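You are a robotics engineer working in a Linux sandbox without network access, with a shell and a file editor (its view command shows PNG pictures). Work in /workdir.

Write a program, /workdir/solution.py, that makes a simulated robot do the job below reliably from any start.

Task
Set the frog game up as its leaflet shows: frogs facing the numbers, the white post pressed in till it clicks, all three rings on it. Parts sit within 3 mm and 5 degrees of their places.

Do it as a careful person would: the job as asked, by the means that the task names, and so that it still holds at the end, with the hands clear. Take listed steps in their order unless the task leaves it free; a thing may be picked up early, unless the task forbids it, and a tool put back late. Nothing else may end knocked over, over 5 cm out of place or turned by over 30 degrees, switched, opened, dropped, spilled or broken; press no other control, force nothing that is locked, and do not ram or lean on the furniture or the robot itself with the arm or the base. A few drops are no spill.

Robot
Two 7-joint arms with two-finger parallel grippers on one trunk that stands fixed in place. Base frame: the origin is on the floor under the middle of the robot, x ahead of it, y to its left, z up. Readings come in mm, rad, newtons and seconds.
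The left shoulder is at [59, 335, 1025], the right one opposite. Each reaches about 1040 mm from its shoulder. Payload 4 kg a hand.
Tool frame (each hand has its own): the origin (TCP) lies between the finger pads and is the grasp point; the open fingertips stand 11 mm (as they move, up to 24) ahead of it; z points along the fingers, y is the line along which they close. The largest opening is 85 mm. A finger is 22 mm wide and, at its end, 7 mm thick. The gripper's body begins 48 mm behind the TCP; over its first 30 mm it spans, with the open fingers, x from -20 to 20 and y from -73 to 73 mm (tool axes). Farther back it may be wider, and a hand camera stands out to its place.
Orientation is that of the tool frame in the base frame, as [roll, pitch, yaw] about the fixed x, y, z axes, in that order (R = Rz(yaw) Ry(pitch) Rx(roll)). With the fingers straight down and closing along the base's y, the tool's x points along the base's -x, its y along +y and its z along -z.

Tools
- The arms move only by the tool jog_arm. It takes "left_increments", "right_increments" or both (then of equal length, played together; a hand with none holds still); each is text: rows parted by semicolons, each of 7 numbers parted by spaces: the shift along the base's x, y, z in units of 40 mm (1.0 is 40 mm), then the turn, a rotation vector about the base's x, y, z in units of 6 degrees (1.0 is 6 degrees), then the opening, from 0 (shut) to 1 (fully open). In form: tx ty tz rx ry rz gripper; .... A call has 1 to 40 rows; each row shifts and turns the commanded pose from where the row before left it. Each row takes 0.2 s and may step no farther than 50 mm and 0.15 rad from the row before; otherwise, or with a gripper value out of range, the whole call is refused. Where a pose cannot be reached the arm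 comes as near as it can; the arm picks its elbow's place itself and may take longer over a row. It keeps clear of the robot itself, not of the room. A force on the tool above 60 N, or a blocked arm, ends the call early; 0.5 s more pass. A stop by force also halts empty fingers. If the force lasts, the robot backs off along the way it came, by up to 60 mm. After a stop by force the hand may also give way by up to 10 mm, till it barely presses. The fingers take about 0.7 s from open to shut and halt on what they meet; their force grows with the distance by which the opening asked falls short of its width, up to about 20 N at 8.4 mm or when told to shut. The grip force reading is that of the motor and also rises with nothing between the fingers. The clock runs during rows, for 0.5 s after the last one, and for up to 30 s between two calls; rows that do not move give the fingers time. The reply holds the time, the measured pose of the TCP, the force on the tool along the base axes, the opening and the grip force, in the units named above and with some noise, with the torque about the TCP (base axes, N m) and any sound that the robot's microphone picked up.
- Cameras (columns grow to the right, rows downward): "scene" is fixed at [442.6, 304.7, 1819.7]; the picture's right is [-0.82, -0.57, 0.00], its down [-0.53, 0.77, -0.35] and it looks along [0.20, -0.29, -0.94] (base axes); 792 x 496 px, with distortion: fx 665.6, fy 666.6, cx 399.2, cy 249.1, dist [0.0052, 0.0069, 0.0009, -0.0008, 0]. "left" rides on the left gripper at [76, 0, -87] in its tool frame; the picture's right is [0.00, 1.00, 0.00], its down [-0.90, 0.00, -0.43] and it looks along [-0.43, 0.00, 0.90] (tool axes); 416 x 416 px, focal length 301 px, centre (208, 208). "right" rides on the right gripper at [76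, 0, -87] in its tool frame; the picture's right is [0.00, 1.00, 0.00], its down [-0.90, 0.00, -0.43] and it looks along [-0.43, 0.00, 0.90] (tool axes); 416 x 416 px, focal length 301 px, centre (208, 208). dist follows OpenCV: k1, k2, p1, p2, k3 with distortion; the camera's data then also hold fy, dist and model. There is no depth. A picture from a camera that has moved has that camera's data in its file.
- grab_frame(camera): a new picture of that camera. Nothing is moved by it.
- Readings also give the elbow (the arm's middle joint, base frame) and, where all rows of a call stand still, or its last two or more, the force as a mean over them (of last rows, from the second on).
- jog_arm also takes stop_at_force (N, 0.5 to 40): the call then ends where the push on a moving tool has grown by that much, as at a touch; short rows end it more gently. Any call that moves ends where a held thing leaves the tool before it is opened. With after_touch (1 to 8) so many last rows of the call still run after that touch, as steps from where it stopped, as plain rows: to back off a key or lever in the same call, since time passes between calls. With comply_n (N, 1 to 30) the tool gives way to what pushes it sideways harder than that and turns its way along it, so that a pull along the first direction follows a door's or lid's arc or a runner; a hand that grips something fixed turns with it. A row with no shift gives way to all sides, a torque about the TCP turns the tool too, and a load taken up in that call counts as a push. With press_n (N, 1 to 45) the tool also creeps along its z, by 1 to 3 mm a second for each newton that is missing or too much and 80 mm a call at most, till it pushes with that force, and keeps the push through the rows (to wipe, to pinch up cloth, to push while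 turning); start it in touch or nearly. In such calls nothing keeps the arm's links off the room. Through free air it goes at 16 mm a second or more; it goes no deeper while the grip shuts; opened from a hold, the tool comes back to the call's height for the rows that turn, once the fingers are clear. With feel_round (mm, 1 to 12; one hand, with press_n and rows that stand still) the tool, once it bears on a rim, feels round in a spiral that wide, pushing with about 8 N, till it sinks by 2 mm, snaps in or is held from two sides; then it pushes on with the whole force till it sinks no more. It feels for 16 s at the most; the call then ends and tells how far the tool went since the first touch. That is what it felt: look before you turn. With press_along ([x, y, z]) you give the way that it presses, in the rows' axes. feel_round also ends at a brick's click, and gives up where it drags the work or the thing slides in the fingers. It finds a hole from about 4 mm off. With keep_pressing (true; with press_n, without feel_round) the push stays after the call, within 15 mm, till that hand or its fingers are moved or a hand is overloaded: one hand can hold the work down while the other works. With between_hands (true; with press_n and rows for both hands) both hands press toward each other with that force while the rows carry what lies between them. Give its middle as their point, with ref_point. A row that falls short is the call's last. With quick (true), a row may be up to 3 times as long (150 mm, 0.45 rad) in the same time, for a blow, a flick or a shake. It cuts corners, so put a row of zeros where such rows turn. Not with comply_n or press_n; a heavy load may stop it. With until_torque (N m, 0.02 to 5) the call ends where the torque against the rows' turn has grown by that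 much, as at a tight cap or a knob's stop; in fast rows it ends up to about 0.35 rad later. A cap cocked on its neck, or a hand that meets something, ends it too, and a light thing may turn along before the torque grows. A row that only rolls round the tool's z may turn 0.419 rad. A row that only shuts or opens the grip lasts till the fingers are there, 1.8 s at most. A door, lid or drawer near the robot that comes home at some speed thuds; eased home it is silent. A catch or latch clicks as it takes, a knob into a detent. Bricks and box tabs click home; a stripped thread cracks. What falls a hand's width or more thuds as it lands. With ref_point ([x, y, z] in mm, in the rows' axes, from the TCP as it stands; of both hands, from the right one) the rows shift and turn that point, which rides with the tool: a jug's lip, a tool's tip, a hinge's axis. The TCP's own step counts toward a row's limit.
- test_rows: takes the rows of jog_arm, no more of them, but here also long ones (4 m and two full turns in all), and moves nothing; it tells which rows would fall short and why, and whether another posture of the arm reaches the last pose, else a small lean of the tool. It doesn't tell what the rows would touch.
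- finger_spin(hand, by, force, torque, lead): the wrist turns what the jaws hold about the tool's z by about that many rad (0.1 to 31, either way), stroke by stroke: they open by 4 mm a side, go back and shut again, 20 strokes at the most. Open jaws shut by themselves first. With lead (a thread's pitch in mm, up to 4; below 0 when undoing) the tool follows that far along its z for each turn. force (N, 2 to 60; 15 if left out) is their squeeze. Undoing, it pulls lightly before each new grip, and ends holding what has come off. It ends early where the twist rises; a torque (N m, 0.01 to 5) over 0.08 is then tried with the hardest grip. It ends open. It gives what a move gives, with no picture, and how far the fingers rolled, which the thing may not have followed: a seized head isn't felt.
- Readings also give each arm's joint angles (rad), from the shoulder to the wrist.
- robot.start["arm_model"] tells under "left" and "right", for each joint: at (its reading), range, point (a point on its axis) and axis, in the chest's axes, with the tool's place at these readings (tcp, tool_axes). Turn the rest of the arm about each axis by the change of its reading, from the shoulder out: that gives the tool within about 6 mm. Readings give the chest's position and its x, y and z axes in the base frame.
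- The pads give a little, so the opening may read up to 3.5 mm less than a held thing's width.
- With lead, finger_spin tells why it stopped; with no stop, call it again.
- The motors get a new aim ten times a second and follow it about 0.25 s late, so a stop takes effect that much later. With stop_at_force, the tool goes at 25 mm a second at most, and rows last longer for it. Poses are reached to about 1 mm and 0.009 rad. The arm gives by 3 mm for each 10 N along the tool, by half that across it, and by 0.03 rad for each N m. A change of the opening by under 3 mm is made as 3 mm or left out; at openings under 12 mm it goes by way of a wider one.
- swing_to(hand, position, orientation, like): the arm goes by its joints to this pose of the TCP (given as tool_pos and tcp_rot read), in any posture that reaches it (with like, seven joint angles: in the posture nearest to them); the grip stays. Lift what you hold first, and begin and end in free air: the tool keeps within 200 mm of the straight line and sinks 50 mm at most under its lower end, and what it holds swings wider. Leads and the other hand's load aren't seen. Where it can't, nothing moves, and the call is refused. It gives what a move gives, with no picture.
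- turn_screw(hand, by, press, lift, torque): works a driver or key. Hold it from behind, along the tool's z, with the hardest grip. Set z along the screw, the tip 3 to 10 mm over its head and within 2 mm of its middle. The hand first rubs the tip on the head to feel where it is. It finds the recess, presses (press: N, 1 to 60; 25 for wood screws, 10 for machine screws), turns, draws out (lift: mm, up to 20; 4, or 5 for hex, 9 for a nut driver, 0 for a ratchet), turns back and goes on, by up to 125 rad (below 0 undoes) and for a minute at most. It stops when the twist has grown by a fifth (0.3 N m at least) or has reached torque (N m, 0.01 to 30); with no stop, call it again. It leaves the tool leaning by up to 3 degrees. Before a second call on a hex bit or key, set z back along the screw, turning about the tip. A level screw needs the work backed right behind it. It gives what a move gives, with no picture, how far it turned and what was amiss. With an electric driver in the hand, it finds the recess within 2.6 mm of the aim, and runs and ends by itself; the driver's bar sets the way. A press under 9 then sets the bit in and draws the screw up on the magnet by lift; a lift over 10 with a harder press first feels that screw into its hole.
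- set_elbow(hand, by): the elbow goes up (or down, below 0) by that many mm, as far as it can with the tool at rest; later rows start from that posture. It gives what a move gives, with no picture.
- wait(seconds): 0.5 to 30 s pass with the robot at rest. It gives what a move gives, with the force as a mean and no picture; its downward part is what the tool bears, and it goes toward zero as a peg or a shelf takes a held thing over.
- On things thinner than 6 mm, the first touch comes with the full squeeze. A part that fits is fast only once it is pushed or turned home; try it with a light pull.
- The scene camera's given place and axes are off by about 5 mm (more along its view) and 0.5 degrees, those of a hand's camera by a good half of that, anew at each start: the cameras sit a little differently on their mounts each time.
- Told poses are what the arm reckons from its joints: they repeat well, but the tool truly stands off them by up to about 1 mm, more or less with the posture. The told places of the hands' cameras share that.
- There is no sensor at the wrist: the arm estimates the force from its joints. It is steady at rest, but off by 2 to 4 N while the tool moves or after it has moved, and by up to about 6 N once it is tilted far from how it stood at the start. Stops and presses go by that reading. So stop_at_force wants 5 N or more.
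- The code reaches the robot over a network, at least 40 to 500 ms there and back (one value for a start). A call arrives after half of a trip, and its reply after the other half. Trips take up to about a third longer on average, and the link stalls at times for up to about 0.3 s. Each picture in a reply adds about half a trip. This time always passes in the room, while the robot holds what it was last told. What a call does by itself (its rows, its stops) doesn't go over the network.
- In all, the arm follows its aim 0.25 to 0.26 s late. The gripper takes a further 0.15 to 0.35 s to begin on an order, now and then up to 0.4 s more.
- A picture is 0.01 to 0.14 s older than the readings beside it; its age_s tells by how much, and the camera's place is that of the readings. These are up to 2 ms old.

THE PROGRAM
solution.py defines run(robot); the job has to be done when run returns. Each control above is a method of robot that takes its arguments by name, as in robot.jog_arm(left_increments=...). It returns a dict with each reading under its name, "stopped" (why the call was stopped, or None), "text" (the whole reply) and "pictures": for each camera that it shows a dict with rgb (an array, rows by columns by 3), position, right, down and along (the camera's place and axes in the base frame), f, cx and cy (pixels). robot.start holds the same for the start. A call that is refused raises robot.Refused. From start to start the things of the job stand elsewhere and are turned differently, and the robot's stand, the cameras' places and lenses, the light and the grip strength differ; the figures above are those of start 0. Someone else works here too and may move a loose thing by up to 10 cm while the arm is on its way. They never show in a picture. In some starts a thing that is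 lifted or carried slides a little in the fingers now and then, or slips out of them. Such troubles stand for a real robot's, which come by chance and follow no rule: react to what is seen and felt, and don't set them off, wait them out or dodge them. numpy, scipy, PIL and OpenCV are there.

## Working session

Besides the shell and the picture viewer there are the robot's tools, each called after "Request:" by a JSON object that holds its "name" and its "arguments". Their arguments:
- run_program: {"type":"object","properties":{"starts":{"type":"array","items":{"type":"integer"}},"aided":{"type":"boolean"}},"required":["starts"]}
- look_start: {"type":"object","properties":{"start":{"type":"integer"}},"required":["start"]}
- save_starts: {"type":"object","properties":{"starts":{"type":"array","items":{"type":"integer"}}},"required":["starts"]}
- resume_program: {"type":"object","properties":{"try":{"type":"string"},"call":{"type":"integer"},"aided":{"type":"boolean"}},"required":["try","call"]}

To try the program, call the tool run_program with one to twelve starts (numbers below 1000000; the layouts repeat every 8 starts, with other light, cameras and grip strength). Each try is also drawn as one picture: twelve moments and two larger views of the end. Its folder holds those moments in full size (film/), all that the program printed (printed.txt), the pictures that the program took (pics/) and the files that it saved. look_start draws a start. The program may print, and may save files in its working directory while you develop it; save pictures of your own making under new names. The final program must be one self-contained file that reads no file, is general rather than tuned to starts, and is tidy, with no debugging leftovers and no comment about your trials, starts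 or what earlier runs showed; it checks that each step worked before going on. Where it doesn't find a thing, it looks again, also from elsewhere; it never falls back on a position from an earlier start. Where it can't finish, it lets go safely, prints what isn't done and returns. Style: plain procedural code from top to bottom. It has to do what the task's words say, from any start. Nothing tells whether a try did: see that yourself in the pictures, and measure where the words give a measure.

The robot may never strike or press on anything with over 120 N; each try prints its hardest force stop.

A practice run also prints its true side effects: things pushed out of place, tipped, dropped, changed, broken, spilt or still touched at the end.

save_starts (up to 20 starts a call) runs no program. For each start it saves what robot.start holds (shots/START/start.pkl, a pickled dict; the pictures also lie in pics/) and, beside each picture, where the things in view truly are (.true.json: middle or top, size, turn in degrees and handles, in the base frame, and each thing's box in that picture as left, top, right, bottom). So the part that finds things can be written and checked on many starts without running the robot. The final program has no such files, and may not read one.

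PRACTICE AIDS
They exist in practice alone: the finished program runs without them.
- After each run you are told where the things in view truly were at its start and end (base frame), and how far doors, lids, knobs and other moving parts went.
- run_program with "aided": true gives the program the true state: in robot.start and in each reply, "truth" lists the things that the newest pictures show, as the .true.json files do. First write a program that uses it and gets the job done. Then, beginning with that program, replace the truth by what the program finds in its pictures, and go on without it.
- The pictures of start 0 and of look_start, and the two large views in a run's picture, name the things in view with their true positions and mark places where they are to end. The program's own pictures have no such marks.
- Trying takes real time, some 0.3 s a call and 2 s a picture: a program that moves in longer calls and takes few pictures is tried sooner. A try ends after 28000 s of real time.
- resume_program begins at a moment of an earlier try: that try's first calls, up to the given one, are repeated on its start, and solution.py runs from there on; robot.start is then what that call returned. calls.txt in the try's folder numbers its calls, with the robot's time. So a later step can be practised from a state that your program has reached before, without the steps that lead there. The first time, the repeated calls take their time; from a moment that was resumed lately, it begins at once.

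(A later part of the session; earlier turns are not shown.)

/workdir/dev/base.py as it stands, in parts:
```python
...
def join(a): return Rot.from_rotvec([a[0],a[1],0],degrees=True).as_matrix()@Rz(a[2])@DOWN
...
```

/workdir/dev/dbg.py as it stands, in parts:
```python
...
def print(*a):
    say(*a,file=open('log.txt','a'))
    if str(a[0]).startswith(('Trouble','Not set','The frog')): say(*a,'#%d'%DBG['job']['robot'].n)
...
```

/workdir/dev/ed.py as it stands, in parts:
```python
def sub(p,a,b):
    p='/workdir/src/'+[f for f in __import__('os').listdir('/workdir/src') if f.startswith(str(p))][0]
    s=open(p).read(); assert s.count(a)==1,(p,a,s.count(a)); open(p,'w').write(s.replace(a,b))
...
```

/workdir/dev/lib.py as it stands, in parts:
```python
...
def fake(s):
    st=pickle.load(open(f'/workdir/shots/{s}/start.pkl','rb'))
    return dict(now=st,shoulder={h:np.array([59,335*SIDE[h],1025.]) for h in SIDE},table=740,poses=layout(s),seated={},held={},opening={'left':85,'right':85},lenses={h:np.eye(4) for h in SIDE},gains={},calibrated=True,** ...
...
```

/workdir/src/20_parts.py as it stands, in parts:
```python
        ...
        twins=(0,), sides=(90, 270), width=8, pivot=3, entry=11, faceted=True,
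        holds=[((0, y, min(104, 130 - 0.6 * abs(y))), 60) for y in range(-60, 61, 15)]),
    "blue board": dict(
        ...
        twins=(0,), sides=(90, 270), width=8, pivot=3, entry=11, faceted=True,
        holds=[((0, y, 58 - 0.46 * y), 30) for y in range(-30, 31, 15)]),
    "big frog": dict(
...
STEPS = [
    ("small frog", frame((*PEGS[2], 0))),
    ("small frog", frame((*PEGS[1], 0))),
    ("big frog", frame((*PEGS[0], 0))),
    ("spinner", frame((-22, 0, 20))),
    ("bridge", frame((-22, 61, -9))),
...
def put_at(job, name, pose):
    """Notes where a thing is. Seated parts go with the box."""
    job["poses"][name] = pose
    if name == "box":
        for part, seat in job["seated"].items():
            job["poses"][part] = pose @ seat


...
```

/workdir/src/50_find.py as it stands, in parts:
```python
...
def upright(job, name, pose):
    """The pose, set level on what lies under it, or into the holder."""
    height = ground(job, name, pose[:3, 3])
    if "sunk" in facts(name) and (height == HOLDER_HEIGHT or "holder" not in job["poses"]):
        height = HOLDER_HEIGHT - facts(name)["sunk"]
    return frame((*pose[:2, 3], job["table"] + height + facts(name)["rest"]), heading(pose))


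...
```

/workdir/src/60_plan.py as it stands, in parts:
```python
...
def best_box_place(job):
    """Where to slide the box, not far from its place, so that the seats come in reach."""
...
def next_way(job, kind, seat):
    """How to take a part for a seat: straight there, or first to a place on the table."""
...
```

```bash
cd /workdir; cat src/70_handle.py src/80_run.py; cat dev/mk.py dev/mess.py dev/ed.py; cat dev/dbg.py
```

```text
# ---------------------------------------------------------------- handling parts

BOX_LEEWAY = (1.5, 1.5, 1, 0.15, 0.15, 0.5)
DOWNWARD = [0, 0, -1]


def confirm(job, hand, name):
    """Measures a standing thing anew from where the hand is."""
    if not still_there(job, [take_view(job, hand)], name):
        forget(job, name)
        raise RuntimeError(f"the {name} is not where it was")


def lift(job, hand, height):
    slide(job, hand, raised(tool_pose(job, hand), height), 5)


def take(job, way):
    name, hand = way["name"], way["hand"]
    pick = job["poses"][name] @ way["grip"]
    top = max(corners[:, 2].max() for corners, _ in solids_of(job, [name]))
    job["opening"][hand] = way["to_take"]
    distance = max(top + 35 - pick[2, 3], 55)
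    travel(job, hand, backed(pick, distance))
    confirm(job, hand, name)
    pick = job["poses"][name] @ way["grip"]
    slide(job, hand, backed(pick, distance), 5)
    if slide(job, hand, backed(pick, 4), 5, stop_at_force=12) or slide(job, hand, pick, 2):
        raise RuntimeError(f"the fingers met something on their way to the {name}")
    if abs(set_opening(job, hand, 0) - way["width"] + 0.5) > 3:
        raise RuntimeError(f"the fingers missed the {name}")
    off = difference(pick, tool_pose(job, hand)) * (1, 0, 1, 0, 1, 0)
    job["held"][hand] = (name, inv(nudged(way["grip"], off)))
    job["way"] = dict(way, end=inv(job["poses"]["box"]) @ way["end"])
    lift(job, hand, 22)


def over_seat(job, hand, seat, height):
    """The tool pose that holds its part at a height over a seat."""
    return raised(job["poses"]["box"] @ seat, height) @ inv(job["held"][hand][1])


def side_viewpoint(job, hand, seat):
    """Where the free hand's camera sees the held part over its seat, past the fingers' side."""
    name, watcher = job["held"][hand][0], OTHER[hand]
    points = part_skin(kind_of(name))
    points = apply(raised(job["poses"]["box"] @ seat, 15), points[::len(points) // 40 + 1])
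    across = tool_pose(job, hand)[:3, 1]
    across = across * np.sign(across @ (job["shoulder"][watcher] - points[0]))
    return viewpoint(job, watcher, points, across + 0.8 * UP, 270, [name])


def watch(job, hand, seat):
    """Brings the free hand to look on, if there is room. Returns the hands that see the part."""
    watcher = OTHER[hand]
    job["opening"][watcher] = WIDE_OPEN
    try:
        travel(job, watcher, side_viewpoint(job, hand, seat), ROUGHLY)
    except RuntimeError:
        if hand not in job["held"]:
            raise
        withdraw(job, watcher)
        return [hand]
    return [hand, watcher]


def measure_held(job, hand, cameras):
    """Finds where the box stands, and how the part lies in the fingers, where it may have slid."""
    name, tool = job["held"][hand][0], tool_pose(job, hand)
    views = [take_view(job, camera) for camera in cameras]
    seen = showing(job, views, "box", job["poses"]["box"])
    if seen and not still_there(job, seen, "box"):
        raise RuntimeError("the box is not where it was")
    expected, pivot = job["poses"][name], facts(name)["pivot"]
    leeway, turns = (2.5, 0.3, 2.5, 0.4, pivot, 0.4), np.unique(np.round(pivot * np.arange(-6, 7)))
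    _, slid = scan(job, views, name, expected, 18, 1.5, turns, tool @ frame(roll=90))
    value, pose = refined(job, views, name, expected, leeway)
    value, pose = best_of([(value + 0.04, pose), refined(job, views, name, slid, leeway)])
    if value < 0.85 * facts(name)["match"]:
        raise RuntimeError(f"the {name} does not lie in the fingers as it should")
    put_at(job, name, pose)
    fit(job, views, {name: leeway, "box": BOX_LEEWAY}, (3, 2, 2))
    job["held"][hand] = (name, inv(tool) @ job["poses"][name])


def press_home(job, hand, seat):
    """Lowers the held part into its seat, feeling for the opening if it meets a rim."""
    name = job["held"][hand][0]
    slide(job, hand, over_seat(job, hand, seat, 4), 1.5, stop_at_force=9)
    for push in (dict(press_n=7), dict(press_n=12, feel_round=4)):
        if (job["poses"][name] - job["poses"]["box"] @ seat)[2, 3] > 6:
            stay(job, hand, 3, press_along=DOWNWARD, **push)
    stay(job, hand, 5, press_n=12, press_along=DOWNWARD)


def release(job, hand):
    del job["held"][hand]
    set_opening(job, hand, job["way"]["to_leave"])
    slide(job, hand, backed(tool_pose(job, hand), 30), 5)


def bring_over(job, hand, seat, height):
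    """Brings the held part to just over a height above its seat. Returns the hands that see it."""
    put_at(job, "box", upright(job, "box", job["poses"]["box"]))
    travel(job, hand, over_seat(job, hand, seat, height + 25))
    cameras = watch(job, hand, seat)
    for gaps in ((14, 6), (3.5, 1.5)):
        measure_held(job, hand, cameras)
        for gap in gaps:
            goal = over_seat(job, hand, seat, height + gap)
            if slide(job, hand, goal, 2) or not close(goal, tool_pose(job, hand), 3, 3):
                raise RuntimeError(f"the {hand} hand did not come over the place")
    return cameras


def seat_part(job, hand, seat):
    name = job["held"][hand][0]
    cameras = bring_over(job, hand, seat, facts(name)["entry"])
    press_home(job, hand, seat)
    if facts(name)["twins"] != ALL_ROUND:  # the fingers hide most of a ring or the post by now
        measure_held(job, hand, cameras)
    if not close(job["poses"]["box"] @ seat, job["poses"][name], 3.8, 360):
        raise RuntimeError(f"the {name} did not go into its seat")
    release(job, hand)
    job["seated"][name] = seat
    put_at(job, name, job["poses"]["box"] @ seat)
    if not sits(job, [take_view(job, camera) for camera in cameras], name, 0.8 * facts(name)["match"]):
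        forget(job, name)
        raise RuntimeError(f"the {name} has left its seat")


def set_down(job, hand, place):
    name = job["held"][hand][0]
    bring_over(job, hand, place, 0)
    stay(job, hand, 5, press_n=7, press_along=DOWNWARD)
    release(job, hand)
    if stands(job["poses"][name]):
        put_at(job, name, upright(job, name, job["poses"][name]))
    else:
        forget(job, name)
        examine(job, name, job["last seen"][name], 40)


def deliver(job):
    """Brings the held part to its seat, or to its place on the table, and lets go of it there."""
    hand, = job["held"]
    if job["way"]["seats"]:
        seat_part(job, hand, job["way"]["end"])
    else:
        set_down(job, hand, job["way"]["end"])
    withdraw(job, OTHER[hand])


def click_post(job):
    """Presses on the seated post's top with shut fingers, harder each time, till it clicks."""
    top = job["poses"]["post"] @ frame((0, 0, POST_PROFILE[-1][1]))
    tips = [frame(top[:3, 3], yaw, lean) @ FINGERS_DOWN @ frame((0, 0, -finger_reach(0)))
            for yaw, lean in product(range(0, 360, 15), (0, 8))]
    heights = widened(relief(job, solids_of(job, set(job["poses"]) - {"post"})), 5)
    hand, tip = min(product(SIDE, tips), key=lambda option: strain(job, *option) + np.radians(
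        angle_between(option[1][:3, 2], -UP)) + 100 * (not clear(job, heights, option[1], hand_skin(0), 6)))
    job["opening"][hand] = 0
    travel(job, hand, raised(tip, 30))
    for force in (22, 33, 42):
        slide(job, hand, raised(tip, 5), 5)
        slide(job, hand, raised(tip, -3), 1.5, stop_at_force=8)
        stay(job, hand, 4, press_n=force, press_along=DOWNWARD)
        if job["clicked"]:
            break
    lift(job, hand, 30)


def drag_box(job, place):
    """Slides the box, with a finger in each of its outer front holes."""
    box = job["poses"]["box"]
    grip = frame((-68, 0, -9), 180, 10) @ FINGERS_DOWN @ frame((0, 0, -finger_reach(65)))
    hand = min(SIDE, key=lambda hand: strain(job, hand, np.array([box, place]) @ grip).sum())
    job["opening"][hand] = WIDE_OPEN
    travel(job, hand, raised(box @ grip, 70))
    confirm(job, hand, "box")
    box = job["poses"]["box"]
    slide(job, hand, raised(box @ grip, 20), 10)
    if slide(job, hand, box @ grip, 4, stop_at_force=12) or abs(set_opening(job, hand, 0) - 67) > 9:
        raise RuntimeError("the fingers missed the holes of the box")
    job["box dragged"] = True
    for _ in range(3):
        grip = inv(box) @ tool_pose(job, hand)
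        follow(job, hand, [pose @ grip for pose in line(box, place, 3) + [place]])
        put_at(job, "box", upright(job, "box", tool_pose(job, hand) @ inv(grip)))
        views = [take_view(job, hand)]
        put_at(job, "box", scan(job, views, "box", job["poses"]["box"], 12, 2, range(-9, 10))[1])
        fit(job, views, {"box": ON_TABLE})
        box = job["poses"]["box"]
        if close(box, place, 3, 1.5):
            break
    set_opening(job, hand, 80)
    lift(job, hand, 70)
    confirm(job, hand, "box")


# ---------------------------------------------------------------- the job

TRIES_A_STEP = 6


def begin(robot):
    chest, axes = np.array(robot.start["chest position"]), np.array(robot.start["chest axes"])
    return {"robot": robot, "now": robot.start, "table": chest[2] - 285,
            "shoulder": {hand: chest + (59, 335 * SIDE[hand], 0) @ axes for hand in SIDE},
            "opening": dict.fromkeys(SIDE, WIDE_OPEN), "lenses": dict.fromkeys(SIDE, np.eye(4)),
            "gains": {}, "poses": {}, "seated": {}, "held": {}, "last seen": {},
            "calibrated": False, "clicked": False, "box dragged": False}


def assemble(job):
    """Does the leaflet's open steps in their order."""
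    if not job["seated"] and not job["held"] and not job["box dragged"]:
        place = best_box_place(job)
        if not close(place, job["poses"]["box"], 2, 1):
            drag_box(job, place)
    for _ in range(3 * len(STEPS)):
        if not open_steps(job):
            return
        if not job["held"]:
            if open_steps(job)[0][0] == "ring" and not job["clicked"]:
                click_post(job)
            take(job, next_way(job, *open_steps(job)[0]))
        deliver(job)


def inspect(job):
    """Looks the finished game over from the front, with either hand."""
    middle = [apply(job["poses"]["box"], (0, 0, 25))]
    front = heading(job["poses"]["box"]) + 180
    review(job, [look(job, hand, middle, bearing(front - 25 * SIDE[hand], 35), 290) for hand in SIDE])
    if open_steps(job) or missing(job, "box"):
        raise RuntimeError("a part has left its seat")


def back_off(job):
    """Frees the fingers of what they don't hold, and raises the hands that are low."""
    for hand in SIDE:
        if hand not in job["held"]:
            set_opening(job, hand, job["now"][f"{hand}_gripper_width"] + 7)
        if tool_pose(job, hand)[2, 3] < job["table"] + 190:
            lift(job, hand, 50)


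def put_aside(job):
    """Sets a part that is still held on a free place of the table, upright if that can be."""
    for hand, (name, in_hand) in list(job["held"].items()):
        places = np.array([place @ frame(yaw=twin) for twin in facts(name)["twins"]
                           for place in free_places(job, name, np.eye(4))]
                          + free_places(job, name, job["poses"][name]))
        tools = places @ inv(in_hand)
        costs = strain(job, hand, raised(tools, 20)) + angle_between(places[:, :3, 2], UP)
        heights = widened(relief(job, solids_of(job, standing(job))), 10)
        points = hand_skin(job["way"]["to_leave"])
        tool = next((tools[i] for i in np.argsort(costs) if clear(job, heights, tools[i], points, -3)),
                    tools[costs.argmin()])
        travel(job, hand, raised(tool, 25))
        slide(job, hand, raised(tool, -15), 2, stop_at_force=8)
        stay(job, hand, 3, press_n=7, press_along=DOWNWARD)
        release(job, hand)
        forget(job, name)


def clear_hands(job):
    for hand in SIDE:
        withdraw(job, hand)


def attempt(job, *actions):
    """Does the actions in turn. Tells whether all of them worked."""
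    try:
        for action in actions:
            action(job)
    except (RuntimeError, job["robot"].Refused) as trouble:
        print(f"Trouble: {trouble}.")
        return False
    return True


def run(robot):
    job, failures = begin(robot), [0] * (len(STEPS) + 1)
    while max(failures) < TRIES_A_STEP and not attempt(job, survey, assemble, inspect):
        left = len(open_steps(job))
        failures[left] += 1
        attempt(job, back_off)
        if failures[left] % 2 == 0:
            attempt(job, put_aside)
    attempt(job, put_aside)
    attempt(job, clear_hands)
    undone = [kind for kind, _ in open_steps(job)] + ["the post's click"] * (not job["clicked"])
    print("Not set up: " + ", ".join(undone) if undone else "The frog game is set up.")
"""mk.py MAIN [RUN N]: builds the dev solution"""
import sys,glob,pickle,base64,zlib
s=''.join(open(f).read() for f in sorted(glob.glob('/workdir/src/*.py')))+open('/workdir/dev/dbg.py').read()
if len(sys.argv)>2:
    n=int(sys.argv[3]); j=pickle.load(open(glob.glob(f'/workdir/runs/{sys.argv[2]}*/v{n:03d}.pkl')[0],'rb'))[2]
    s+=f'STATE={base64.b64encode(zlib.compress(pickle.dumps(j)))!r}\nSTATE_N={n}\n'
if sys.argv[1]!='-': s+=open(f'/workdir/dev/{sys.argv[1]}.py').read()
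open('/workdir/solution.py','w').write(s); compile(s,'s','exec')
def mess(job,name,turn,height=12,lean=None):
    """dev only: tips a part over by `turn` (rotation vector in the part's frame) and lets it fall"""
    P=job['poses'][name]; G=laid(job,name,nudged(P,np.r_[0,0,0,turn])); best=None
    for at in [P[:3,3]]+[p[:3,3] for p in free_places(job,name,np.eye(4))[::17]]:
      for yaw in range(0,360,45):
        g=laid(job,name,frame(at,yaw)@shifted(G,-apply(G,size_of(name)[0]))); g=raised(g,height)
        if not vacant(job,name,g) or ground(job,name,g[:3,3]): continue
        c=least_cost(job,name,P,g)+norm(at-P[:3,3])/60+RNG.random()*3
        best=(best or [])+[(c,g)]
    w=cheapest(choose_grip(job,name,P,g) for c,g in sorted(best,key=lambda b:b[0])[:3])
    print('MESS',name,turn,w['cost'],show(w['end']) if 'end' in w else '')
    if 'end' not in w: return
    take(job,dict(w,seats=False)); h=w['hand']; travel(job,h,w['end']@inv(job['held'][h][1])); del job['held'][h]; set_opening(job,h,w['width']+16); lift(job,h,60)
    job['poses'][name]=laid(job,name,job['poses'][name]); DBG['mess']=DBG.get('mess',[])+[name]
RNG=np.random.default_rng(1)
def run(robot,f=run,begin0=begin):
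    job=begin0(robot); survey(job)
    key=int(abs(robot.start['left_tool_pos'][0])*10)%3
    plans=[[('small frog 1',(0,-100,0)),('small frog 2',(80,0,0)),('big frog',(0,90,0)),('bridge 1',(0,80,0)),('post',(0,70,0))],
           [('small frog 1',(0,90,0)),('big frog',(-80,0,0)),('bridge 2',(110,0,0)),('spinner',(45,0,0)),('ring 1',(0,90,0))],
           [('big frog',(0,-110,0)),('small frog 2',(0,125,0)),('bridge 1',(0,-70,0)),('bridge 2',(85,0,0)),('post',(0,-70,0))]]
    for n,t in plans[PLAN(job)]: attempt(job,lambda job:mess(job,n,t))
    globals()['begin']=lambda robot:job
    for n in DBG['mess']:
        if n in job['poses']: forget(job,n)
    f(robot)
PLAN=lambda job:{739:0,719:1,768:2}[min((739,719,768),key=lambda x:abs(x-job['poses']['box'][0,3]))]
def sub(p,a,b):
    p='/workdir/src/'+[f for f in __import__('os').listdir('/workdir/src') if f.startswith(str(p))][0]
    s=open(p).read(); assert s.count(a)==1,(p,a,s.count(a)); open(p,'w').write(s.replace(a,b))
def redef(p,name,new):
    """replaces the def `name` by the text"""
    import re
    p='/workdir/src/'+[f for f in __import__('os').listdir('/workdir/src') if f.startswith(str(p))][0]
    s=open(p).read(); i=s.index('def %s('%name); m=re.compile(r'\n\n\n(?=\S)|\n*\Z').search(s,i)
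    open(p,'w').write((s[:i]+new.strip('\n')+s[m.start():]) if new else s[:i]+s[m.end():])
import pickle,time
TR={'frog game box':'box','red back board':'red board','blue side board':'blue board','brass bridge':'bridge','big brass frog':'big frog','small brass frog':'small frog','paddle spinner':'spinner','throwing ring':'ring','white ring post':'post'}
def truth_poses(things):
    P={};n={}
    for t in things:
        k=TR.get(t['name'])
        if not k: continue
        n[k]=n.get(k,0)+1; name=names_of(k)[n[k]-1]
        z={'box':t['foot_top_z'][0]+64,'spinner':t['centre'][2]}.get(k,t['foot_top_z'][0])
        T=frame((*t['centre'][:2],z),t['yaw']+90)
        if 'frog' in k: T=T@frame((2.0 if 'big' in k else 1.3,0,0))
        if k=='box': T=T@frame((1,0,0))
        P[name]=T
    if 'red board' in P: P['holder']=P['red board']@frame((-52,0,-5))
    return P
def show(T): return '(%.1f %.1f %.1f | %.1f %.1f %.1f)'%(*T[:3,3],*Rotation.from_matrix(T[:3,:3]).as_euler('ZYX',degrees=True))
def f6(v): return '['+' '.join('%.2f'%x for x in v)+']'
DBG={}
say=print
def print(*a):
    say(*a,file=open('log.txt','a'))
    if str(a[0]).startswith(('Trouble','Not set','The frog')): say(*a,'#%d'%DBG['job']['robot'].n)
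def slim(job): return pickle.loads(pickle.dumps({k:({a:b for a,b in v.items() if a not in('pictures','truth','text')} if k=='now' else v) for k,v in job.items() if k!='robot'}))
class Spy:
    def __init__(s,robot): s.r=robot; s.n=0; s.truth={}; s.k=0; s.tag=''
    def __getattr__(s,n):
        f=getattr(s.r,n)
        if not callable(f) or n=='Refused': return f
        def g(**kw):
            s.n+=1; r=f(**kw); job=DBG.get('job')
            if n=='grab_frame':
                for t in r.get('truth') or []: s.truth[(t['name'],*t['centre'])]=t
                pickle.dump((kw['camera'],r['pictures'][kw['camera']],slim(job),r.get('truth')),open('v%03d.pkl'%s.n,'wb'))
            elif n!='jog_arm' or 'press_n' in kw or r['stopped'] or 'sound' in r['text'] or 'heard' in r['text']:
                h=kw.get('hand') or ('left' if 'left_increments' in kw else 'right')
                extra=[l for l in r['text'].split('\n') if not l.startswith(('left','right','chest','t:'))]
                print('    #%d'%s.n,n[:5],[(k[:5],v) for k,v in kw.items() if k in('press_n','feel_round','stop_at_force','comply_n','hand')],r.get(h+'_ft_force'),r.get(h+'_gripper_width'),' | '.join(extra).replace('; the commanded pose is now the measured one','').replace('tool went since the first touch','went')[:170])
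            return r
        return g
def wrap(name,after):
    f=globals()[name]
    def g(*a,**k):
        before=slim(a[0]) if isinstance(a[0],dict) else None
        r=f(*a,**k); after(before,r,*a,**k); return r
    globals()[name]=g
def _fit(b,r,job,views,leeway,*a):
    if DBG.get('q'): return
    out=[]
    for n in leeway:
        if n in SIDE: out.append(n+f6(difference(np.eye(4),job['lenses'][n])))
        else:
            P=pivot_of(job,n); out.append('%s %.2f %s'%(n,score(job,views,n),f6(difference(b['poses'][n],job['poses'][n]))))
    print('  #%d fit'%job['robot'].n,'; '.join(out))
def _follow(b,r,job,hand,poses,**k):
    if hand in job['held'] and 'way' in job:
        n=job['held'][hand][0]; d=difference(job['poses']['box']@job['way']['end'],job['poses'][n])
        if k and 'press_n' not in k or 'press_n' in k: print('    #%d off seat'%job['robot'].n,f6(d),job['now'][hand+'_ft_force'])
def _travel(b,r,job,hand,goal,*a):
    q=np.degrees(job['now'][hand+'_joint angles']); p=posture(job,hand,goal); e=norm(p[3]-job['now'][hand+'_elbow'])
    if e>200 or abs(q[4]+q[6]-p[2])>40: print('  #%d odd posture'%job['robot'].n,hand,q.round(),np.round(p[:3]),round(e))
def _way(b,r,job,*a): print('==',r['name'],r['hand'],'cost %.1f w%d lean %.0f>%.0f'%(r['cost'],r['width'],180-tilt_of(job['poses'][r['name']]@r['grip']),180-tilt_of(r['end']@r['grip'])),'' if r['seats'] else 'STOPOVER '+show(r['end']),'t',job['now']['t'],'call',job['robot'].n)
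def _watch(b,r,job,hand,seat):
    if len(r)<2: print('  NO WATCHER')
def _survey(b,r,job): print('survey #%d'%job['robot'].n,'; '.join('%s %.0f %.0f %.0f %.0f'%(n,*P[:3,3],heading(P)) for n,P in job['poses'].items() if n not in job['seated']),'MISSING',[m for k in KINDS if k!='holder' for m in missing(job,k)])
def _sits(b,r,job,views,name,least):
    if not r: print('  NOT SITTING',name,'%.2f'%score(job,views,name),'#%d'%job['robot'].n)
def _ident(b,r,job,views,name,spot): print('  #%d identify'%job['robot'].n,name,spot.round(),'->',*((show(job['poses'][name]),'tilt %.0f score %.2f'%(tilt_of(job['poses'][name]),score(job,views,name)),'SEATED'*(name in job['seated'])) if name in job['poses'] else ('no %.2f'%DBG.get('best',0),))); DBG['best']=0
def _forget(b,r,job,name): print('  #%d forget'%job['robot'].n,name,show(job['last seen'][name]))
def _ref(b,r,job,views,name,pose,leeway,*a):
    DBG['best']=max(DBG.get('best',0),r[0]) if leeway in (FALLEN,ON_TABLE) else 0
    if name in held_names(job): print('  #%d held'%job['robot'].n,name,'%.2f'%r[0],f6(difference(job['poses'][name],r[1])))
def quiet(name):
    f=globals()[name]
    def g(*a,**k):
        DBG['q']=DBG.get('q',0)+1
        try: return f(*a,**k)
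        finally: DBG['q']-=1
    globals()[name]=g
wrap('fit',_fit); wrap('follow',_follow); wrap('travel',_travel); wrap('next_way',_way); wrap('watch',_watch); wrap('survey',_survey); quiet('find_standing'); quiet('seek'); quiet('review'); quiet('refined'); wrap('identify',_ident); wrap('forget',_forget); wrap('sits',_sits); wrap('refined',_ref)
def begin(robot,f=begin):
    if 'STATE' in globals():
        import base64,zlib
        job=f(robot); job.update(pickle.loads(zlib.decompress(base64.b64decode(STATE)))); job['now']=robot.start; job['robot']=Spy(robot); job['robot'].n=STATE_N
    else: job=f(robot); job['robot']=Spy(robot)
    DBG['job']=job
    return job
```

```bash
cd /workdir; cp -r src bak/src_021; cat dev/h1.py; python dev/h1.py 021 2>&1 | tail -40; cat dev/lib.py
```

```text
exec(open('dev/lib.py').read())
# in-hand changes per carry
for d in sorted(sum((glob.glob(f'runs/{r}*') for r in sys.argv[1:]),[])):
    run=d.split('/')[1]; seq=[]; out=[]
    for n in nums(run+'/../'+run) if 0 else [int(f[-7:-4]) for f in sorted(glob.glob(d+'/v[0-9]*.pkl'))]:
        h,pic,j,_=pickle.load(open(d+'/v%03d.pkl'%n,'rb'))
        if j['held']:
            (hd_,(nm,ih)),=j['held'].items(); T=tool_pose(j,hd_)
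            if not seq or seq[-1][0]!=nm or seq[-1][3]: seq.append([nm,[],n,False])
            if not seq[-1][1] or not np.allclose(seq[-1][1][-1][0],ih): seq[-1][1].append((ih,T))
        elif seq: seq[-1][3]=True
    for nm,L,n,_ in seq:
        if len(L)<2: continue
        a=L[0][1]@L[0][0]; b=L[0][1]@L[-1][0]; g=L[0][1][:3,3]; loc=apply(inv(a),g)
        dv=apply(b,loc)-g; ang=difference(a,b)[3:]
        if norm(dv)>2.6 or (norm(ang)>3 and nm!='spinner'): out.append('%s#%d d%s a%.0f'%(nm,n,np.round(dv).astype(int),norm(ang)))
    print(run,len(seq),' | '.join(out))
021_start28 13 small frog 1#59 d[0 0 1] a3 | small frog 2#87 d[-1  0  0] a4 | bridge 2#168 d[0 1 2] a4
021_start29 13 
021_start30 15 small frog 2#83 d[1 0 1] a3 | bridge 1#202 d[ 2  4 -1] a6 | blue board 1#359 d[  1   0 -12] a1 | ring 3#442 d[ 2 -1  2] a4 | ring 1#466 d[ 1 -1  2] a1
021_start31 14 bridge 1#191 d[ 1  1 -2] a3
021_start32 13 small frog 2#87 d[-1  1  1] a4 | bridge 2#168 d[ 0  2 -2] a2 | blue board 2#275 d[  0  -1 -24] a2
021_start33 13 small frog 1#81 d[0 0 1] a5 | bridge 2#162 d[ 0  4 -1] a4
021_start34 13 small frog 1#58 d[0 0 0] a4 | bridge 1#165 d[ 2  3 -7] a1
021_start35 13 small frog 1#85 d[0 0 1] a4
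021_start36 16 small frog 2#84 d[-1 -1  0] a4 | bridge 2#165 d[ 1  4 -2] a4 | bridge 1#246 d[ 1  5 -1] a3
021_start37 13 bridge 1#165 d[ 1  6 -2] a7 | bridge 2#191 d[2 0 2] a2
021_start38 14 small frog 1#85 d[0 0 1] a3 | bridge 1#165 d[ 0  5 -1] a4
021_start39 14 bridge 2#164 d[ 2  3 -2] a1
import os
os.environ["OMP_NUM_THREADS"]=os.environ["OPENBLAS_NUM_THREADS"]="1"
import glob,json,pickle,time,sys,os
exec(''.join(open(f).read() for f in sorted(glob.glob('/workdir/src/*.py'))))
TR={'frog game box':'box','red back board':'red board','blue side board':'blue board','brass bridge':'bridge','big brass frog':'big frog','small brass frog':'small frog','paddle spinner':'spinner','throwing ring':'ring','white ring post':'post'}
def truth_poses(things):
    P={};n={}
    for t in things:
        k=TR.get(t['name'])
        if not k: continue
        n[k]=n.get(k,0)+1; name=names_of(k)[n[k]-1]
        z={'box':t['foot_top_z'][0]+64,'spinner':t['centre'][2]}.get(k,t['foot_top_z'][0])
        T=frame((*t['centre'][:2],z),t['yaw']+90)
        if 'frog' in k: T=T@frame((2.0 if 'big' in k else 1.3,0,0))
        if k=='box': T=T@frame((1,0,0))
        P[name]=T
    if 'red board' in P: P['holder']=P['red board']@frame((-52,0,-5))
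    return P
def layout(s):
    th={}
    for f in sorted(glob.glob(f'/workdir/shots/{s}/pics/*.true.json')):
        for t in json.load(open(f))['things']: th[(t['name'],*t['centre'])]=t
    return truth_poses(th.values())
def fake(s):
    st=pickle.load(open(f'/workdir/shots/{s}/start.pkl','rb'))
    return dict(now=st,shoulder={h:np.array([59,335*SIDE[h],1025.]) for h in SIDE},table=740,poses=layout(s),seated={},held={},opening={'left':85,'right':85},lenses={h:np.eye(4) for h in SIDE},gains={},calibrated=True,**{'last seen':{}})
def hd(T): return np.degrees(np.arctan2(T[1,0],T[0,0]))
def show(T): return '(%.1f %.1f %.1f | %.1f %.1f %.1f)'%(*T[:3,3],*Rotation.from_matrix(T[:3,:3]).as_euler('ZYX',degrees=True))
class Stub:
    def __init__(s): s.next=None
    def grab_frame(s,camera): return {'pictures':{camera:s.next}}
def blank():
    return dict(robot=Stub(),shoulder={h:np.array([59,335*SIDE[h],1025.]) for h in SIDE},table=740,poses={},seated={},held={},opening={'left':85,'right':85},lenses={h:np.eye(4) for h in SIDE},gains={},calibrated=True,**{'last seen':{}})
def as_view(job,h,pic,now):
    job['robot'].next=pic; job['now']=now; v=take_view(job,h); v['raw']=pic['rgb']; return v
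def load9(s):
    job=blank(); D=pickle.load(open(f'/workdir/runs/009_start{s}/views.pkl','rb'))
    th={}
    for d in D:
        T=d[3]; T=T['things'] if isinstance(T,dict) else T
        for t in T: th[(t['name'],*t['centre'])]=t
    return job,[as_view(job,*d[:3]) for d in D],truth_poses(th.values())
def classes(v):
    out=np.zeros(v['rgb'].shape,np.float32)
    for c,col in dict(green=(0,150,0),red=(255,0,0),blue=(0,80,255),white=(255,255,255),brass=(255,200,0)).items(): out+=colour_map(v,c)[...,None]*col
    return np.clip(out,0,255).astype(np.uint8)
def save(ims,cols,out='/workdir/v/a.png'):
    ims=list(ims)
    while len(ims)%cols: ims.append(ims[0]*0)
    cv2.imwrite(out,np.vstack([np.hstack(ims[i:i+cols]) for i in range(0,len(ims),cols)])[...,::-1])
def overlay(job,v,names,sc=1):
    im=cv2.resize(v['raw'],None,fx=sc,fy=sc,interpolation=cv2.INTER_CUBIC)
    for n in names:
        pts,px,nr=outline(v,n,job['poses'][n],blockers(job,v,n,job['poses'][n]))
        if len(px)<1: continue
        off,ok=find_edges(v,n,px,nr,2)
        for a,o in zip((px+.5)*sc-.5,ok): im[int(round(a[1])),int(round(a[0]))]=(0,255,255) if o else (255,0,255)
    return im
def old_view(job,f,h=None):
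    d=pickle.load(open(f,'rb')); return as_view(job,h or d['hand'],d,d['reading'])
def f6(v): return '['+' '.join('%.2f'%x for x in v)+']'
def ld(run,n,job=None):
    h,pic,j,truth=pickle.load(open(glob.glob(f'/workdir/runs/{run}*/v{n:03d}.pkl')[0],'rb'))
    j['robot']=Stub(); v=as_view(j,h,pic,j['now']); return j,v
def nums(run): return [int(f[-7:-4]) for f in sorted(glob.glob(f'/workdir/runs/{run}*/v[0-9]*.pkl'))]
def label(im,t): return cv2.putText(im.copy(),str(t),(5,18),0,.6,(255,0,255),2)
```

```bash
cd /workdir; python - <<'E'
exec(open('dev/ed.py').read())
sub(20,'min(104, 130 - 0.6 * abs(y))','min(96, 122 - 0.6 * abs(y))')
sub(20,'(0, y, 58 - 0.46 * y), 30)','(0, y, 50 - 0.46 * y), 30)')
E
cat > dev/p9.py <<'E'
exec(open('dev/lib.py').read())
for s in range(8):
    job=fake(s); t=time.time()
    put_at(job,'box',best_box_place(job)); out=[]
    for kind,seat in STEPS:
        w=next_way(job,kind,seat)
        if not w['seats']:
            put_at(job,w['name'],upright(job,w['name'],w['end'])); out.append('stop'); w=next_way(job,kind,seat)
        out.append('%s %.1f'%(kind[:4],w['cost'])); job['seated'][w['name']]=seat; put_at(job,'box',job['poses']['box'])
    print(s,' | '.join(out),round(time.time()-t))
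E
python dev/p9.py; mkdir -p /tmp/old; sed 's#/workdir/src/#/workdir/bak/src_021/#' dev/lib.py > /tmp/old/lib.py; sed 's#dev/lib.py#/tmp/old/lib.py#' dev/p9.py > /tmp/old/p9.py; python /tmp/old/p9.py
```

```text
0 smal 0.3 | smal 0.4 | big  2.7 | spin 2.0 | brid 1.0 | brid 0.4 | red  1.4 | blue 1.1 | blue 0.9 | post 0.1 | ring 0.1 | ring 0.1 | ring 0.2 13
1 smal 0.9 | smal 0.2 | big  2.8 | spin 2.0 | brid 0.4 | brid 0.8 | red  2.6 | blue 0.7 | blue 0.8 | post 0.1 | ring 0.1 | ring 0.2 | ring 0.4 14
2 smal 0.2 | smal 0.4 | big  3.2 | spin 2.4 | brid 0.6 | brid 1.1 | red  3.1 | blue 1.4 | blue 0.9 | post 0.1 | ring 0.1 | ring 0.2 | ring 0.3 10
3 smal 0.3 | smal 0.2 | big  2.7 | spin 2.4 | brid 0.5 | brid 0.5 | red  2.8 | blue 0.8 | blue 0.8 | post 0.1 | ring 0.1 | ring 0.2 | ring 0.4 14
4 smal 0.1 | smal 0.1 | big  3.1 | spin 2.0 | brid 0.5 | brid 0.8 | red  0.6 | blue 1.6 | blue 1.7 | post 0.1 | ring 0.1 | ring 0.2 | ring 0.3 15
5 smal 1.1 | smal 0.1 | big  2.8 | spin 1.7 | brid 0.4 | brid 0.7 | red  4.0 | blue 0.7 | blue 0.7 | post 0.0 | ring 0.1 | ring 0.2 | ring 0.5 19
6 smal 0.4 | smal 0.4 | big  3.0 | spin 1.9 | brid 0.4 | brid 0.4 | red  1.9 | blue 5.9 | blue 4.2 | post 0.1 | ring 0.1 | ring 0.2 | ring 0.2 15
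7 smal 0.5 | smal 0.8 | big  2.9 | spin 2.0 | brid 0.9 | brid 1.3 | stop | red  1.2 | blue 1.6 | blue 0.6 | post 0.1 | ring 0.1 | ring 0.1 | ring 0.3 15
0 smal 0.3 | smal 0.4 | big  2.8 | spin 1.9 | brid 0.5 | brid 0.9 | red  0.8 | blue 1.2 | blue 0.9 | post 0.1 | ring 0.1 | ring 0.1 | ring 0.2 13
1 smal 0.9 | smal 0.2 | big  2.8 | spin 2.0 | brid 0.4 | brid 0.8 | red  2.6 | blue 0.7 | blue 0.8 | post 0.1 | ring 0.1 | ring 0.2 | ring 0.4 10
2 smal 0.2 | smal 0.4 | big  3.2 | spin 2.4 | brid 0.6 | brid 1.1 | red  3.3 | blue 1.5 | blue 0.9 | post 0.1 | ring 0.1 | ring 0.2 | ring 0.3 14
3 smal 0.3 | smal 0.2 | big  2.7 | spin 2.4 | brid 0.5 | brid 0.5 | red  3.0 | blue 0.8 | blue 0.8 | post 0.1 | ring 0.1 | ring 0.2 | ring 0.4 16
4 smal 0.1 | smal 0.1 | big  3.1 | spin 2.0 | brid 0.5 | brid 0.8 | red  0.7 | blue 1.6 | blue 1.7 | post 0.1 | ring 0.1 | ring 0.2 | ring 0.3 13
5 smal 1.1 | smal 0.1 | big  2.8 | spin 1.7 | brid 0.4 | brid 0.7 | red  4.0 | blue 0.7 | blue 0.7 | post 0.0 | ring 0.1 | ring 0.2 | ring 0.5 19
6 smal 0.3 | smal 0.4 | big  3.0 | spin 1.9 | brid 0.4 | brid 0.4 | red  2.0 | stop | blue 0.7 | blue 4.4 | post 0.1 | ring 0.1 | ring 0.2 | ring 0.2 26
7 smal 0.5 | smal 0.8 | big  2.9 | spin 2.0 | brid 0.9 | brid 1.3 | stop | red  1.2 | blue 1.6 | blue 0.6 | post 0.1 | ring 0.1 | ring 0.1 | ring 0.3 20
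```

```bash
cd /workdir; python dev/mk.py mess
```

```text
(no output)
```

Request:
{"name": "run_program", "arguments": {"starts": [19,25,23]}}

```text
start 19: the program ran to its end; ended at 2249 s after 675 calls; force stops 0; side effects: none; picture: runs/022_start19/film.png
truly, at the start (base frame, mm): frog game box middle [740.0, -11.0, 786.0], turned -95.0 degrees; red back board middle [722.0, -279.0, 804.0], turned -80.0 degrees; blue side board middle [667.0, -268.0, 791.0], turned -80.0 degrees; brass bridge middle [539.0, -203.0, 761.0], turned -115.0 degrees; blue side board middle [616.0, -277.0, 791.0], turned -80.0 degrees; brass bridge middle [542.0, -357.0, 761.0], turned -96.0 degrees; big brass frog middle [720.0, 248.0, 772.0], turned -52.0 degrees; small brass frog middle [783.0, 371.0, 763.0], turned -76.0 degrees; small brass frog middle [703.0, 155.0, 763.0], turned -112.0 degrees; paddle spinner middle [550.0, 237.0, 755.0], turned -79.0 degrees; throwing ring middle [678.0, 358.0, 744.0], turned -97.0 degrees; throwing ring middle [547.0, 172.0, 744.0], turned -84.0 degrees; throwing ring middle [581.0, 88.0, 744.0], turned -52.0 degrees; white ring post middle [645.0, -374.0, 775.0], turned -80.0 degrees; board holder middle [671.0, -288.0, 750.0], turned -80.0 degrees
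truly, at the end (base frame, mm): frog game box middle [696.0, -25.0, 786.0], turned -104.0 degrees; red back board middle [784.0, -47.0, 852.0], turned -104.0 degrees; blue side board middle [735.0, 68.0, 839.0], turned -14.0 degrees; brass bridge middle [690.0, 39.0, 816.0], turned -104.0 degrees; blue side board middle [687.0, -126.0, 839.0], turned -14.0 degrees; brass bridge middle [661.0, -79.0, 816.0], turned 76.0 degrees; big brass frog middle [740.0, -36.0, 836.0], turned -104.0 degrees; small brass frog middle [730.0, -94.0, 827.0], turned -104.0 degrees; small brass frog middle [758.0, 19.0, 827.0], turned -104.0 degrees; paddle spinner middle [675.0, -20.0, 824.0], turned -104.0 degrees; throwing ring middle [599.0, -97.0, 808.0], turned -94.0 degrees; throwing ring middle [599.0, -97.0, 826.0], turned -84.0 degrees; throwing ring middle [600.0, -96.0, 817.0], turned -45.0 degrees; white ring post middle [599.0, -96.0, 822.0], turned 131.0 degrees; brass roof knob middle [640.0, -540.0, 752.0], turned -90.0 degrees; board holder middle [670.0, -288.0, 750.0], turned -80.0 degrees
Trouble: the left hand did not get through (None). #44
Trouble: the bridge 2 slipped out of the fingers. #274
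Trouble: the fingers missed the bridge 1. #332
Trouble: the post slipped out of the fingers. #518
The frog game is set up. #675

start 25: the program ran to its end; ended at 1552 s after 529 calls; force stops 0; side effects: none; picture: runs/022_start25/film.png
truly, at the start (base frame, mm): frog game box middle [719.0, -15.0, 786.0], turned -69.0 degrees; red back board middle [745.0, -269.0, 804.0], turned -69.0 degrees; blue side board middle [690.0, -269.0, 791.0], turned -69.0 degrees; brass bridge middle [547.0, -154.0, 761.0], turned -99.0 degrees; blue side board middle [641.0, -288.0, 791.0], turned -69.0 degrees; brass bridge middle [545.0, -353.0, 761.0], turned -74.0 degrees; big brass frog middle [782.0, 205.0, 772.0], turned -90.0 degrees; small brass frog middle [764.0, 274.0, 763.0], turned -80.0 degrees; small brass frog middle [711.0, 158.0, 763.0], turned -99.0 degrees; paddle spinner middle [632.0, 358.0, 755.0], turned -100.0 degrees; throwing ring middle [710.0, 297.0, 744.0], turned -72.0 degrees; throwing ring middle [638.0, 274.0, 744.0], turned -128.0 degrees; throwing ring middle [563.0, 193.0, 744.0], turned -76.0 degrees; white ring post middle [688.0, -377.0, 775.0], turned -69.0 degrees; board holder middle [697.0, -288.0, 750.0], turned -69.0 degrees
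truly, at the end (base frame, mm): frog game box middle [687.0, -3.0, 786.0], turned -79.0 degrees; red back board middle [776.0, 14.0, 852.0], turned -79.0 degrees; blue side board middle [684.0, 99.0, 839.0], turned 11.0 degrees; brass bridge middle [677.0, -67.0, 816.0], turned 101.0 degrees; blue side board middle [722.0, -98.0, 839.0], turned 11.0 degrees; brass bridge middle [655.0, 53.0, 816.0], turned -79.0 degrees; big brass frog middle [732.0, 6.0, 836.0], turned -79.0 degrees; small brass frog middle [747.0, -50.0, 827.0], turned -79.0 degrees; small brass frog middle [725.0, 63.0, 827.0], turned -80.0 degrees; paddle spinner middle [666.0, -6.0, 824.0], turned -79.0 degrees; throwing ring middle [629.0, -109.0, 808.0], turned -71.0 degrees; throwing ring middle [629.0, -109.0, 817.0], turned -116.0 degrees; throwing ring middle [630.0, -109.0, 826.0], turned -97.0 degrees; white ring post middle [629.0, -108.0, 822.0], turned -69.0 degrees; brass roof knob middle [640.0, -540.0, 752.0], turned -90.0 degrees; board holder middle [697.0, -288.0, 750.0], turned -69.0 degrees
Trouble: the small frog 1 is not where it was. #36
Trouble: the ring 1 slipped out of the fingers. #65
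The frog game is set up. #529

start 23: the program ran to its end; ended at 2043 s after 700 calls; force stops 0; side effects: none; picture: runs/022_start23/film.png
truly, at the start (base frame, mm): frog game box middle [768.0, -8.0, 786.0], turned -91.0 degrees; red back board middle [768.0, -321.0, 804.0], turned -80.0 degrees; blue side board middle [713.0, -310.0, 791.0], turned -80.0 degrees; brass bridge middle [573.0, -211.0, 761.0], turned -121.0 degrees; blue side board middle [662.0, -319.0, 791.0], turned -80.0 degrees; brass bridge middle [547.0, -382.0, 761.0], turned -67.0 degrees; big brass frog middle [779.0, 273.0, 772.0], turned -78.0 degrees; small brass frog middle [716.0, 391.0, 763.0], turned -85.0 degrees; small brass frog middle [613.0, 47.0, 763.0], turned -62.0 degrees; paddle spinner middle [636.0, 202.0, 755.0], turned -70.0 degrees; throwing ring middle [652.0, 382.0, 744.0], turned -76.0 degrees; throwing ring middle [697.0, 245.0, 744.0], turned -55.0 degrees; throwing ring middle [555.0, 191.0, 744.0], turned -66.0 degrees; white ring post middle [691.0, -416.0, 775.0], turned -80.0 degrees
truly, at the end (base frame, mm): frog game box middle [734.0, -39.0, 786.0], turned -113.0 degrees; red back board middle [818.0, -74.0, 852.0], turned -113.0 degrees; blue side board middle [788.0, 48.0, 839.0], turned -23.0 degrees; brass bridge middle [691.0, -87.0, 816.0], turned -113.0 degrees; blue side board middle [710.0, -137.0, 839.0], turned -23.0 degrees; brass bridge middle [738.0, 26.0, 816.0], turned -113.0 degrees; big brass frog middle [776.0, -56.0, 836.0], turned -112.0 degrees; small brass frog middle [803.0, -4.0, 827.0], turned -113.0 degrees; small brass frog middle [758.0, -111.0, 827.0], turned -113.0 degrees; paddle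 spinner middle [714.0, -30.0, 824.0], turned -113.0 degrees; throwing ring middle [628.0, -94.0, 817.0], turned -72.0 degrees; throwing ring middle [627.0, -94.0, 808.0], turned -56.0 degrees; throwing ring middle [628.0, -94.0, 826.0], turned -59.0 degrees; white ring post middle [627.0, -93.0, 822.0], turned 65.0 degrees; brass roof knob middle [640.0, -540.0, 752.0], turned -90.0 degrees; board holder middle [718.0, -330.0, 750.0], turned -80.0 degrees
Trouble: the bridge 1 slipped out of the fingers. #41
Trouble: the bridge 2 slipped out of the fingers. #292
Trouble: the post did not go into its seat. #560
Trouble: no loose red board is to be seen. #589
The frog game is set up. #700
```

```bash
cd /workdir; grep -v -E "fit |off seat|held |jog_a|swing" runs/022_start23/log.txt | cut -c1-260 | head -90
```

```text
  #19 odd posture left [-30.  84. -78.  61.  21.  52.  52.] [632.  68.  31.] 218
  #28 odd posture right [-35.  85. -85.  72.  38.  46.  18.] [596.  60.  15.] 269
survey #33 box 770 -8 804 -1; red board 768 -320 745 10; holder 717 -329 740 10; blue board 1 714 -310 745 10; blue board 2 663 -319 745 10; spinner 637 202 755 20; post 692 -415 747 10; small frog 1 614 47 740 28; ring 1 556 191 740 0; big frog 781 273 740 12
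MESS big frog (0, -110, 0) inf 
MESS small frog 2 (0, 125, 0) inf 
MESS bridge 1 (0, -70, 0) 3.273651543236524 (577.8 -378.2 759.6 | -66.7 -70.0 -0.0)
  #41 forget bridge 1 (567.8 -383.8 773.8 | -17.2 -32.6 -28.9)
Trouble: the bridge 1 slipped out of the fingers.
MESS bridge 2 (85, 0, 0) 4.767342005452547 (578.8 -231.3 778.5 | -165.6 -0.0 85.0)
MESS post (0, -70, 0) 7.267475731138914 (565.5 -289.1 756.5 | 100.0 -70.0 -0.0)
  #63 forget bridge 2 (576.5 -232.2 766.6 | -166.0 -0.3 85.1)
  #63 forget post (565.2 -290.0 744.5 | 99.8 -70.2 0.2)
  #79 odd posture right [  76.   73.   57.  107.    5.   41. -105.] [455.  73. -94.] 268
  #83 identify bridge 1 [ 520. -405.  761.] -> (549.4 -401.2 748.1 | 156.8 89.8 -1.9) tilt 90 score 0.71 
  #84 odd posture right [ 72.  47.  68. 106. -38.  43. -32.] [461.  43. -62.] 234
  #91 identify bridge 2 [ 559. -153.  761.] -> no 0.38
  #98 odd posture right [-58.  72. -62.  98.  10.  41.  99.] [480.  60.  96.] 244
  #99 identify bridge 2 [ 565. -189.  761.] -> (562.9 -174.1 782.0 | -167.1 0.6 -172.0) tilt 172 score 0.54 
  #106 odd posture right [-79.  81. -65. 100.  10.  41.  74.] [472.  66.  72.] 283
  #107 identify post [ 566. -318.  768.] -> no 0.34
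  #115 odd posture right [-74.  74. -54. 100.  -9.  41.  91.] [471.  66.  72.] 226
  #116 identify post [ 566. -317.  768.] -> (564.6 -292.0 745.1 | 96.7 -87.5 -0.0) tilt 87 score 0.77 
survey #116 box 770 -9 804 -1; red board 768 -322 745 10; holder 717 -329 740 10; blue board 1 713 -311 745 10; blue board 2 662 -320 745 10; spinner 636 202 755 20; small frog 1 614 47 740 28; ring 1 556 191 740 1; big frog 781 273 740 12; ring 2 697 245 740 
== small frog 1 left cost 0.5 w30 lean 30>30  t 533.9 call 130
== small frog 2 left cost 0.8 w30 lean 25>25  t 591.7 call 157
== big frog left cost 2.9 w46 lean 30>30  t 640.5 call 183
== spinner left cost 2.0 w56 lean 15>15  t 689.1 call 209
== bridge 1 left cost 9.5 w53 lean 50>40 STOPOVER (530.0 45.0 740.1 | -150.0 0.0 0.0) t 736.4 call 235
== bridge 1 right cost 0.9 w16 lean 25>25  t 794.0 call 257
  #267 odd posture left [ 94.  86.  47. 104. -93. -43. -32.] [469.  91. -92.] 253
== bridge 2 right cost 7.0 w16 lean 32>50 STOPOVER (530.0 -158.9 766.6 | 180.0 0.0 -90.0) t 854.2 call 284
  #292 forget bridge 2 (530.2 -157.8 791.5 | -179.7 0.2 -90.3)
Trouble: the bridge 2 slipped out of the fingers.
  #318 identify bridge 2 [ 535. -246.  761.] -> (535.3 -227.8 782.0 | 1.0 -1.1 171.9) tilt 172 score 0.47 
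survey #318 box 735 -39 804 -23; red board 769 -320 745 10; holder 717 -329 740 10; blue board 1 714 -310 745 10; blue board 2 663 -319 745 10; ring 1 556 191 740 -2; ring 2 697 245 740 -1; ring 3 653 382 740 3; post 565 -292 745 97; bridge 2 535 -228 782 1 MI
== bridge 2 right cost 7.0 w16 lean 27>55 STOPOVER (530.0 -158.9 766.6 | 0.0 0.0 90.0) t 986.2 call 318
  NO WATCHER
  #343 forget bridge 2 (529.7 -159.0 768.7 | -0.1 0.0 89.7)
  #348 odd posture right [-68.  81. -63. 100.   8.  44. 110.] [470.  68. 107.] 274
  #349 identify bridge 2 [ 529. -203.  761.] -> (529.7 -220.1 782.1 | -0.2 -0.4 -173.3) tilt 173 score 0.60 
== bridge 2 right cost 6.8 w16 lean 48>35 STOPOVER (570.0 113.9 766.6 | 0.0 0.0 -90.0) t 1106.9 call 349
  #371 forget bridge 2 (570.0 115.1 765.8 | -0.3 -0.2 -89.7)
  #376 odd posture left [-58.  87. -82. 100.  46.  45.  65.] [471.  57.  92.] 348
  #381 identify bridge 2 [571. 147. 761.] -> (570.4 115.7 767.0 | -0.3 -0.3 -90.8) tilt 91 score 0.63 
== bridge 2 left cost 7.9 w16 lean 46>45 STOPOVER (530.0 0.0 740.1 | -30.0 0.0 0.0) t 1251.5 call 382
  NO WATCHER
== bridge 2 right cost 0.2 w16 lean 15>15  t 1299.7 call 402
== red board right cost 7.0 w8 lean 30>30 STOPOVER (610.0 -360.0 740.1 | 0.0 0.0 0.0) t 1365.5 call 431
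== red board right cost 1.2 w8 lean 40>40  t 1438.5 call 454
== blue board 1 right cost 1.7 w8 lean 50>50  t 1497.2 call 481
  NO WATCHER
== blue board 2 right cost 0.6 w8 lean 25>25  t 1560.8 call 508
== post right cost 3.7 w10 lean 47>40  t 1616.6 call 536
  NO WATCHER
Trouble: the post did not go into its seat.
  NOT SITTING red board 0.78 #569
  #569 forget red board (818.2 -73.7 793.1 | -22.8 0.1 0.1)
survey #569 box 735 -39 804 -23; holder 717 -329 740 10; ring 1 556 191 740 -2; ring 2 697 245 740 -2; ring 3 653 382 740 2; post 528 -399 951 -180 MISSING ['red board']
    #589 set_e [('hand', 'left')] [-1.6, 0.9, 2.9] 85.1 stops so far: 1
Trouble: no loose red board is to be seen.
  #614 identify red board [829. -75. 863.] -> (818.5 -73.9 793.3 | -22.8 -0.0 0.0) tilt 0 score 0.70 SEATED
survey #614 box 736 -39 804 -23; holder 717 -329 740 10; ring 1 556 191 740 1; ring 2 697 245 740 -6; ring 3 653 382 740 -0 MISSING []
== ring 2 left cost 0.1 w28 lean 20>20  t 1843.5 call 621
  #631 odd posture right [-55.  69. -58.  98. -23.  39. 158.] [483.  70. 121.] 223
== ring 3 left cost 0.1 w28 lean 20>20  t 1905.0 call 646
== ring 1 left cost 0.3 w28 lean 15>15  t 1962.5 call 670
  #679 odd posture right [-55.  66. -57.  98. -26.  41. 158.] [483.  70. 119.] 212
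The frog game is set up.
```

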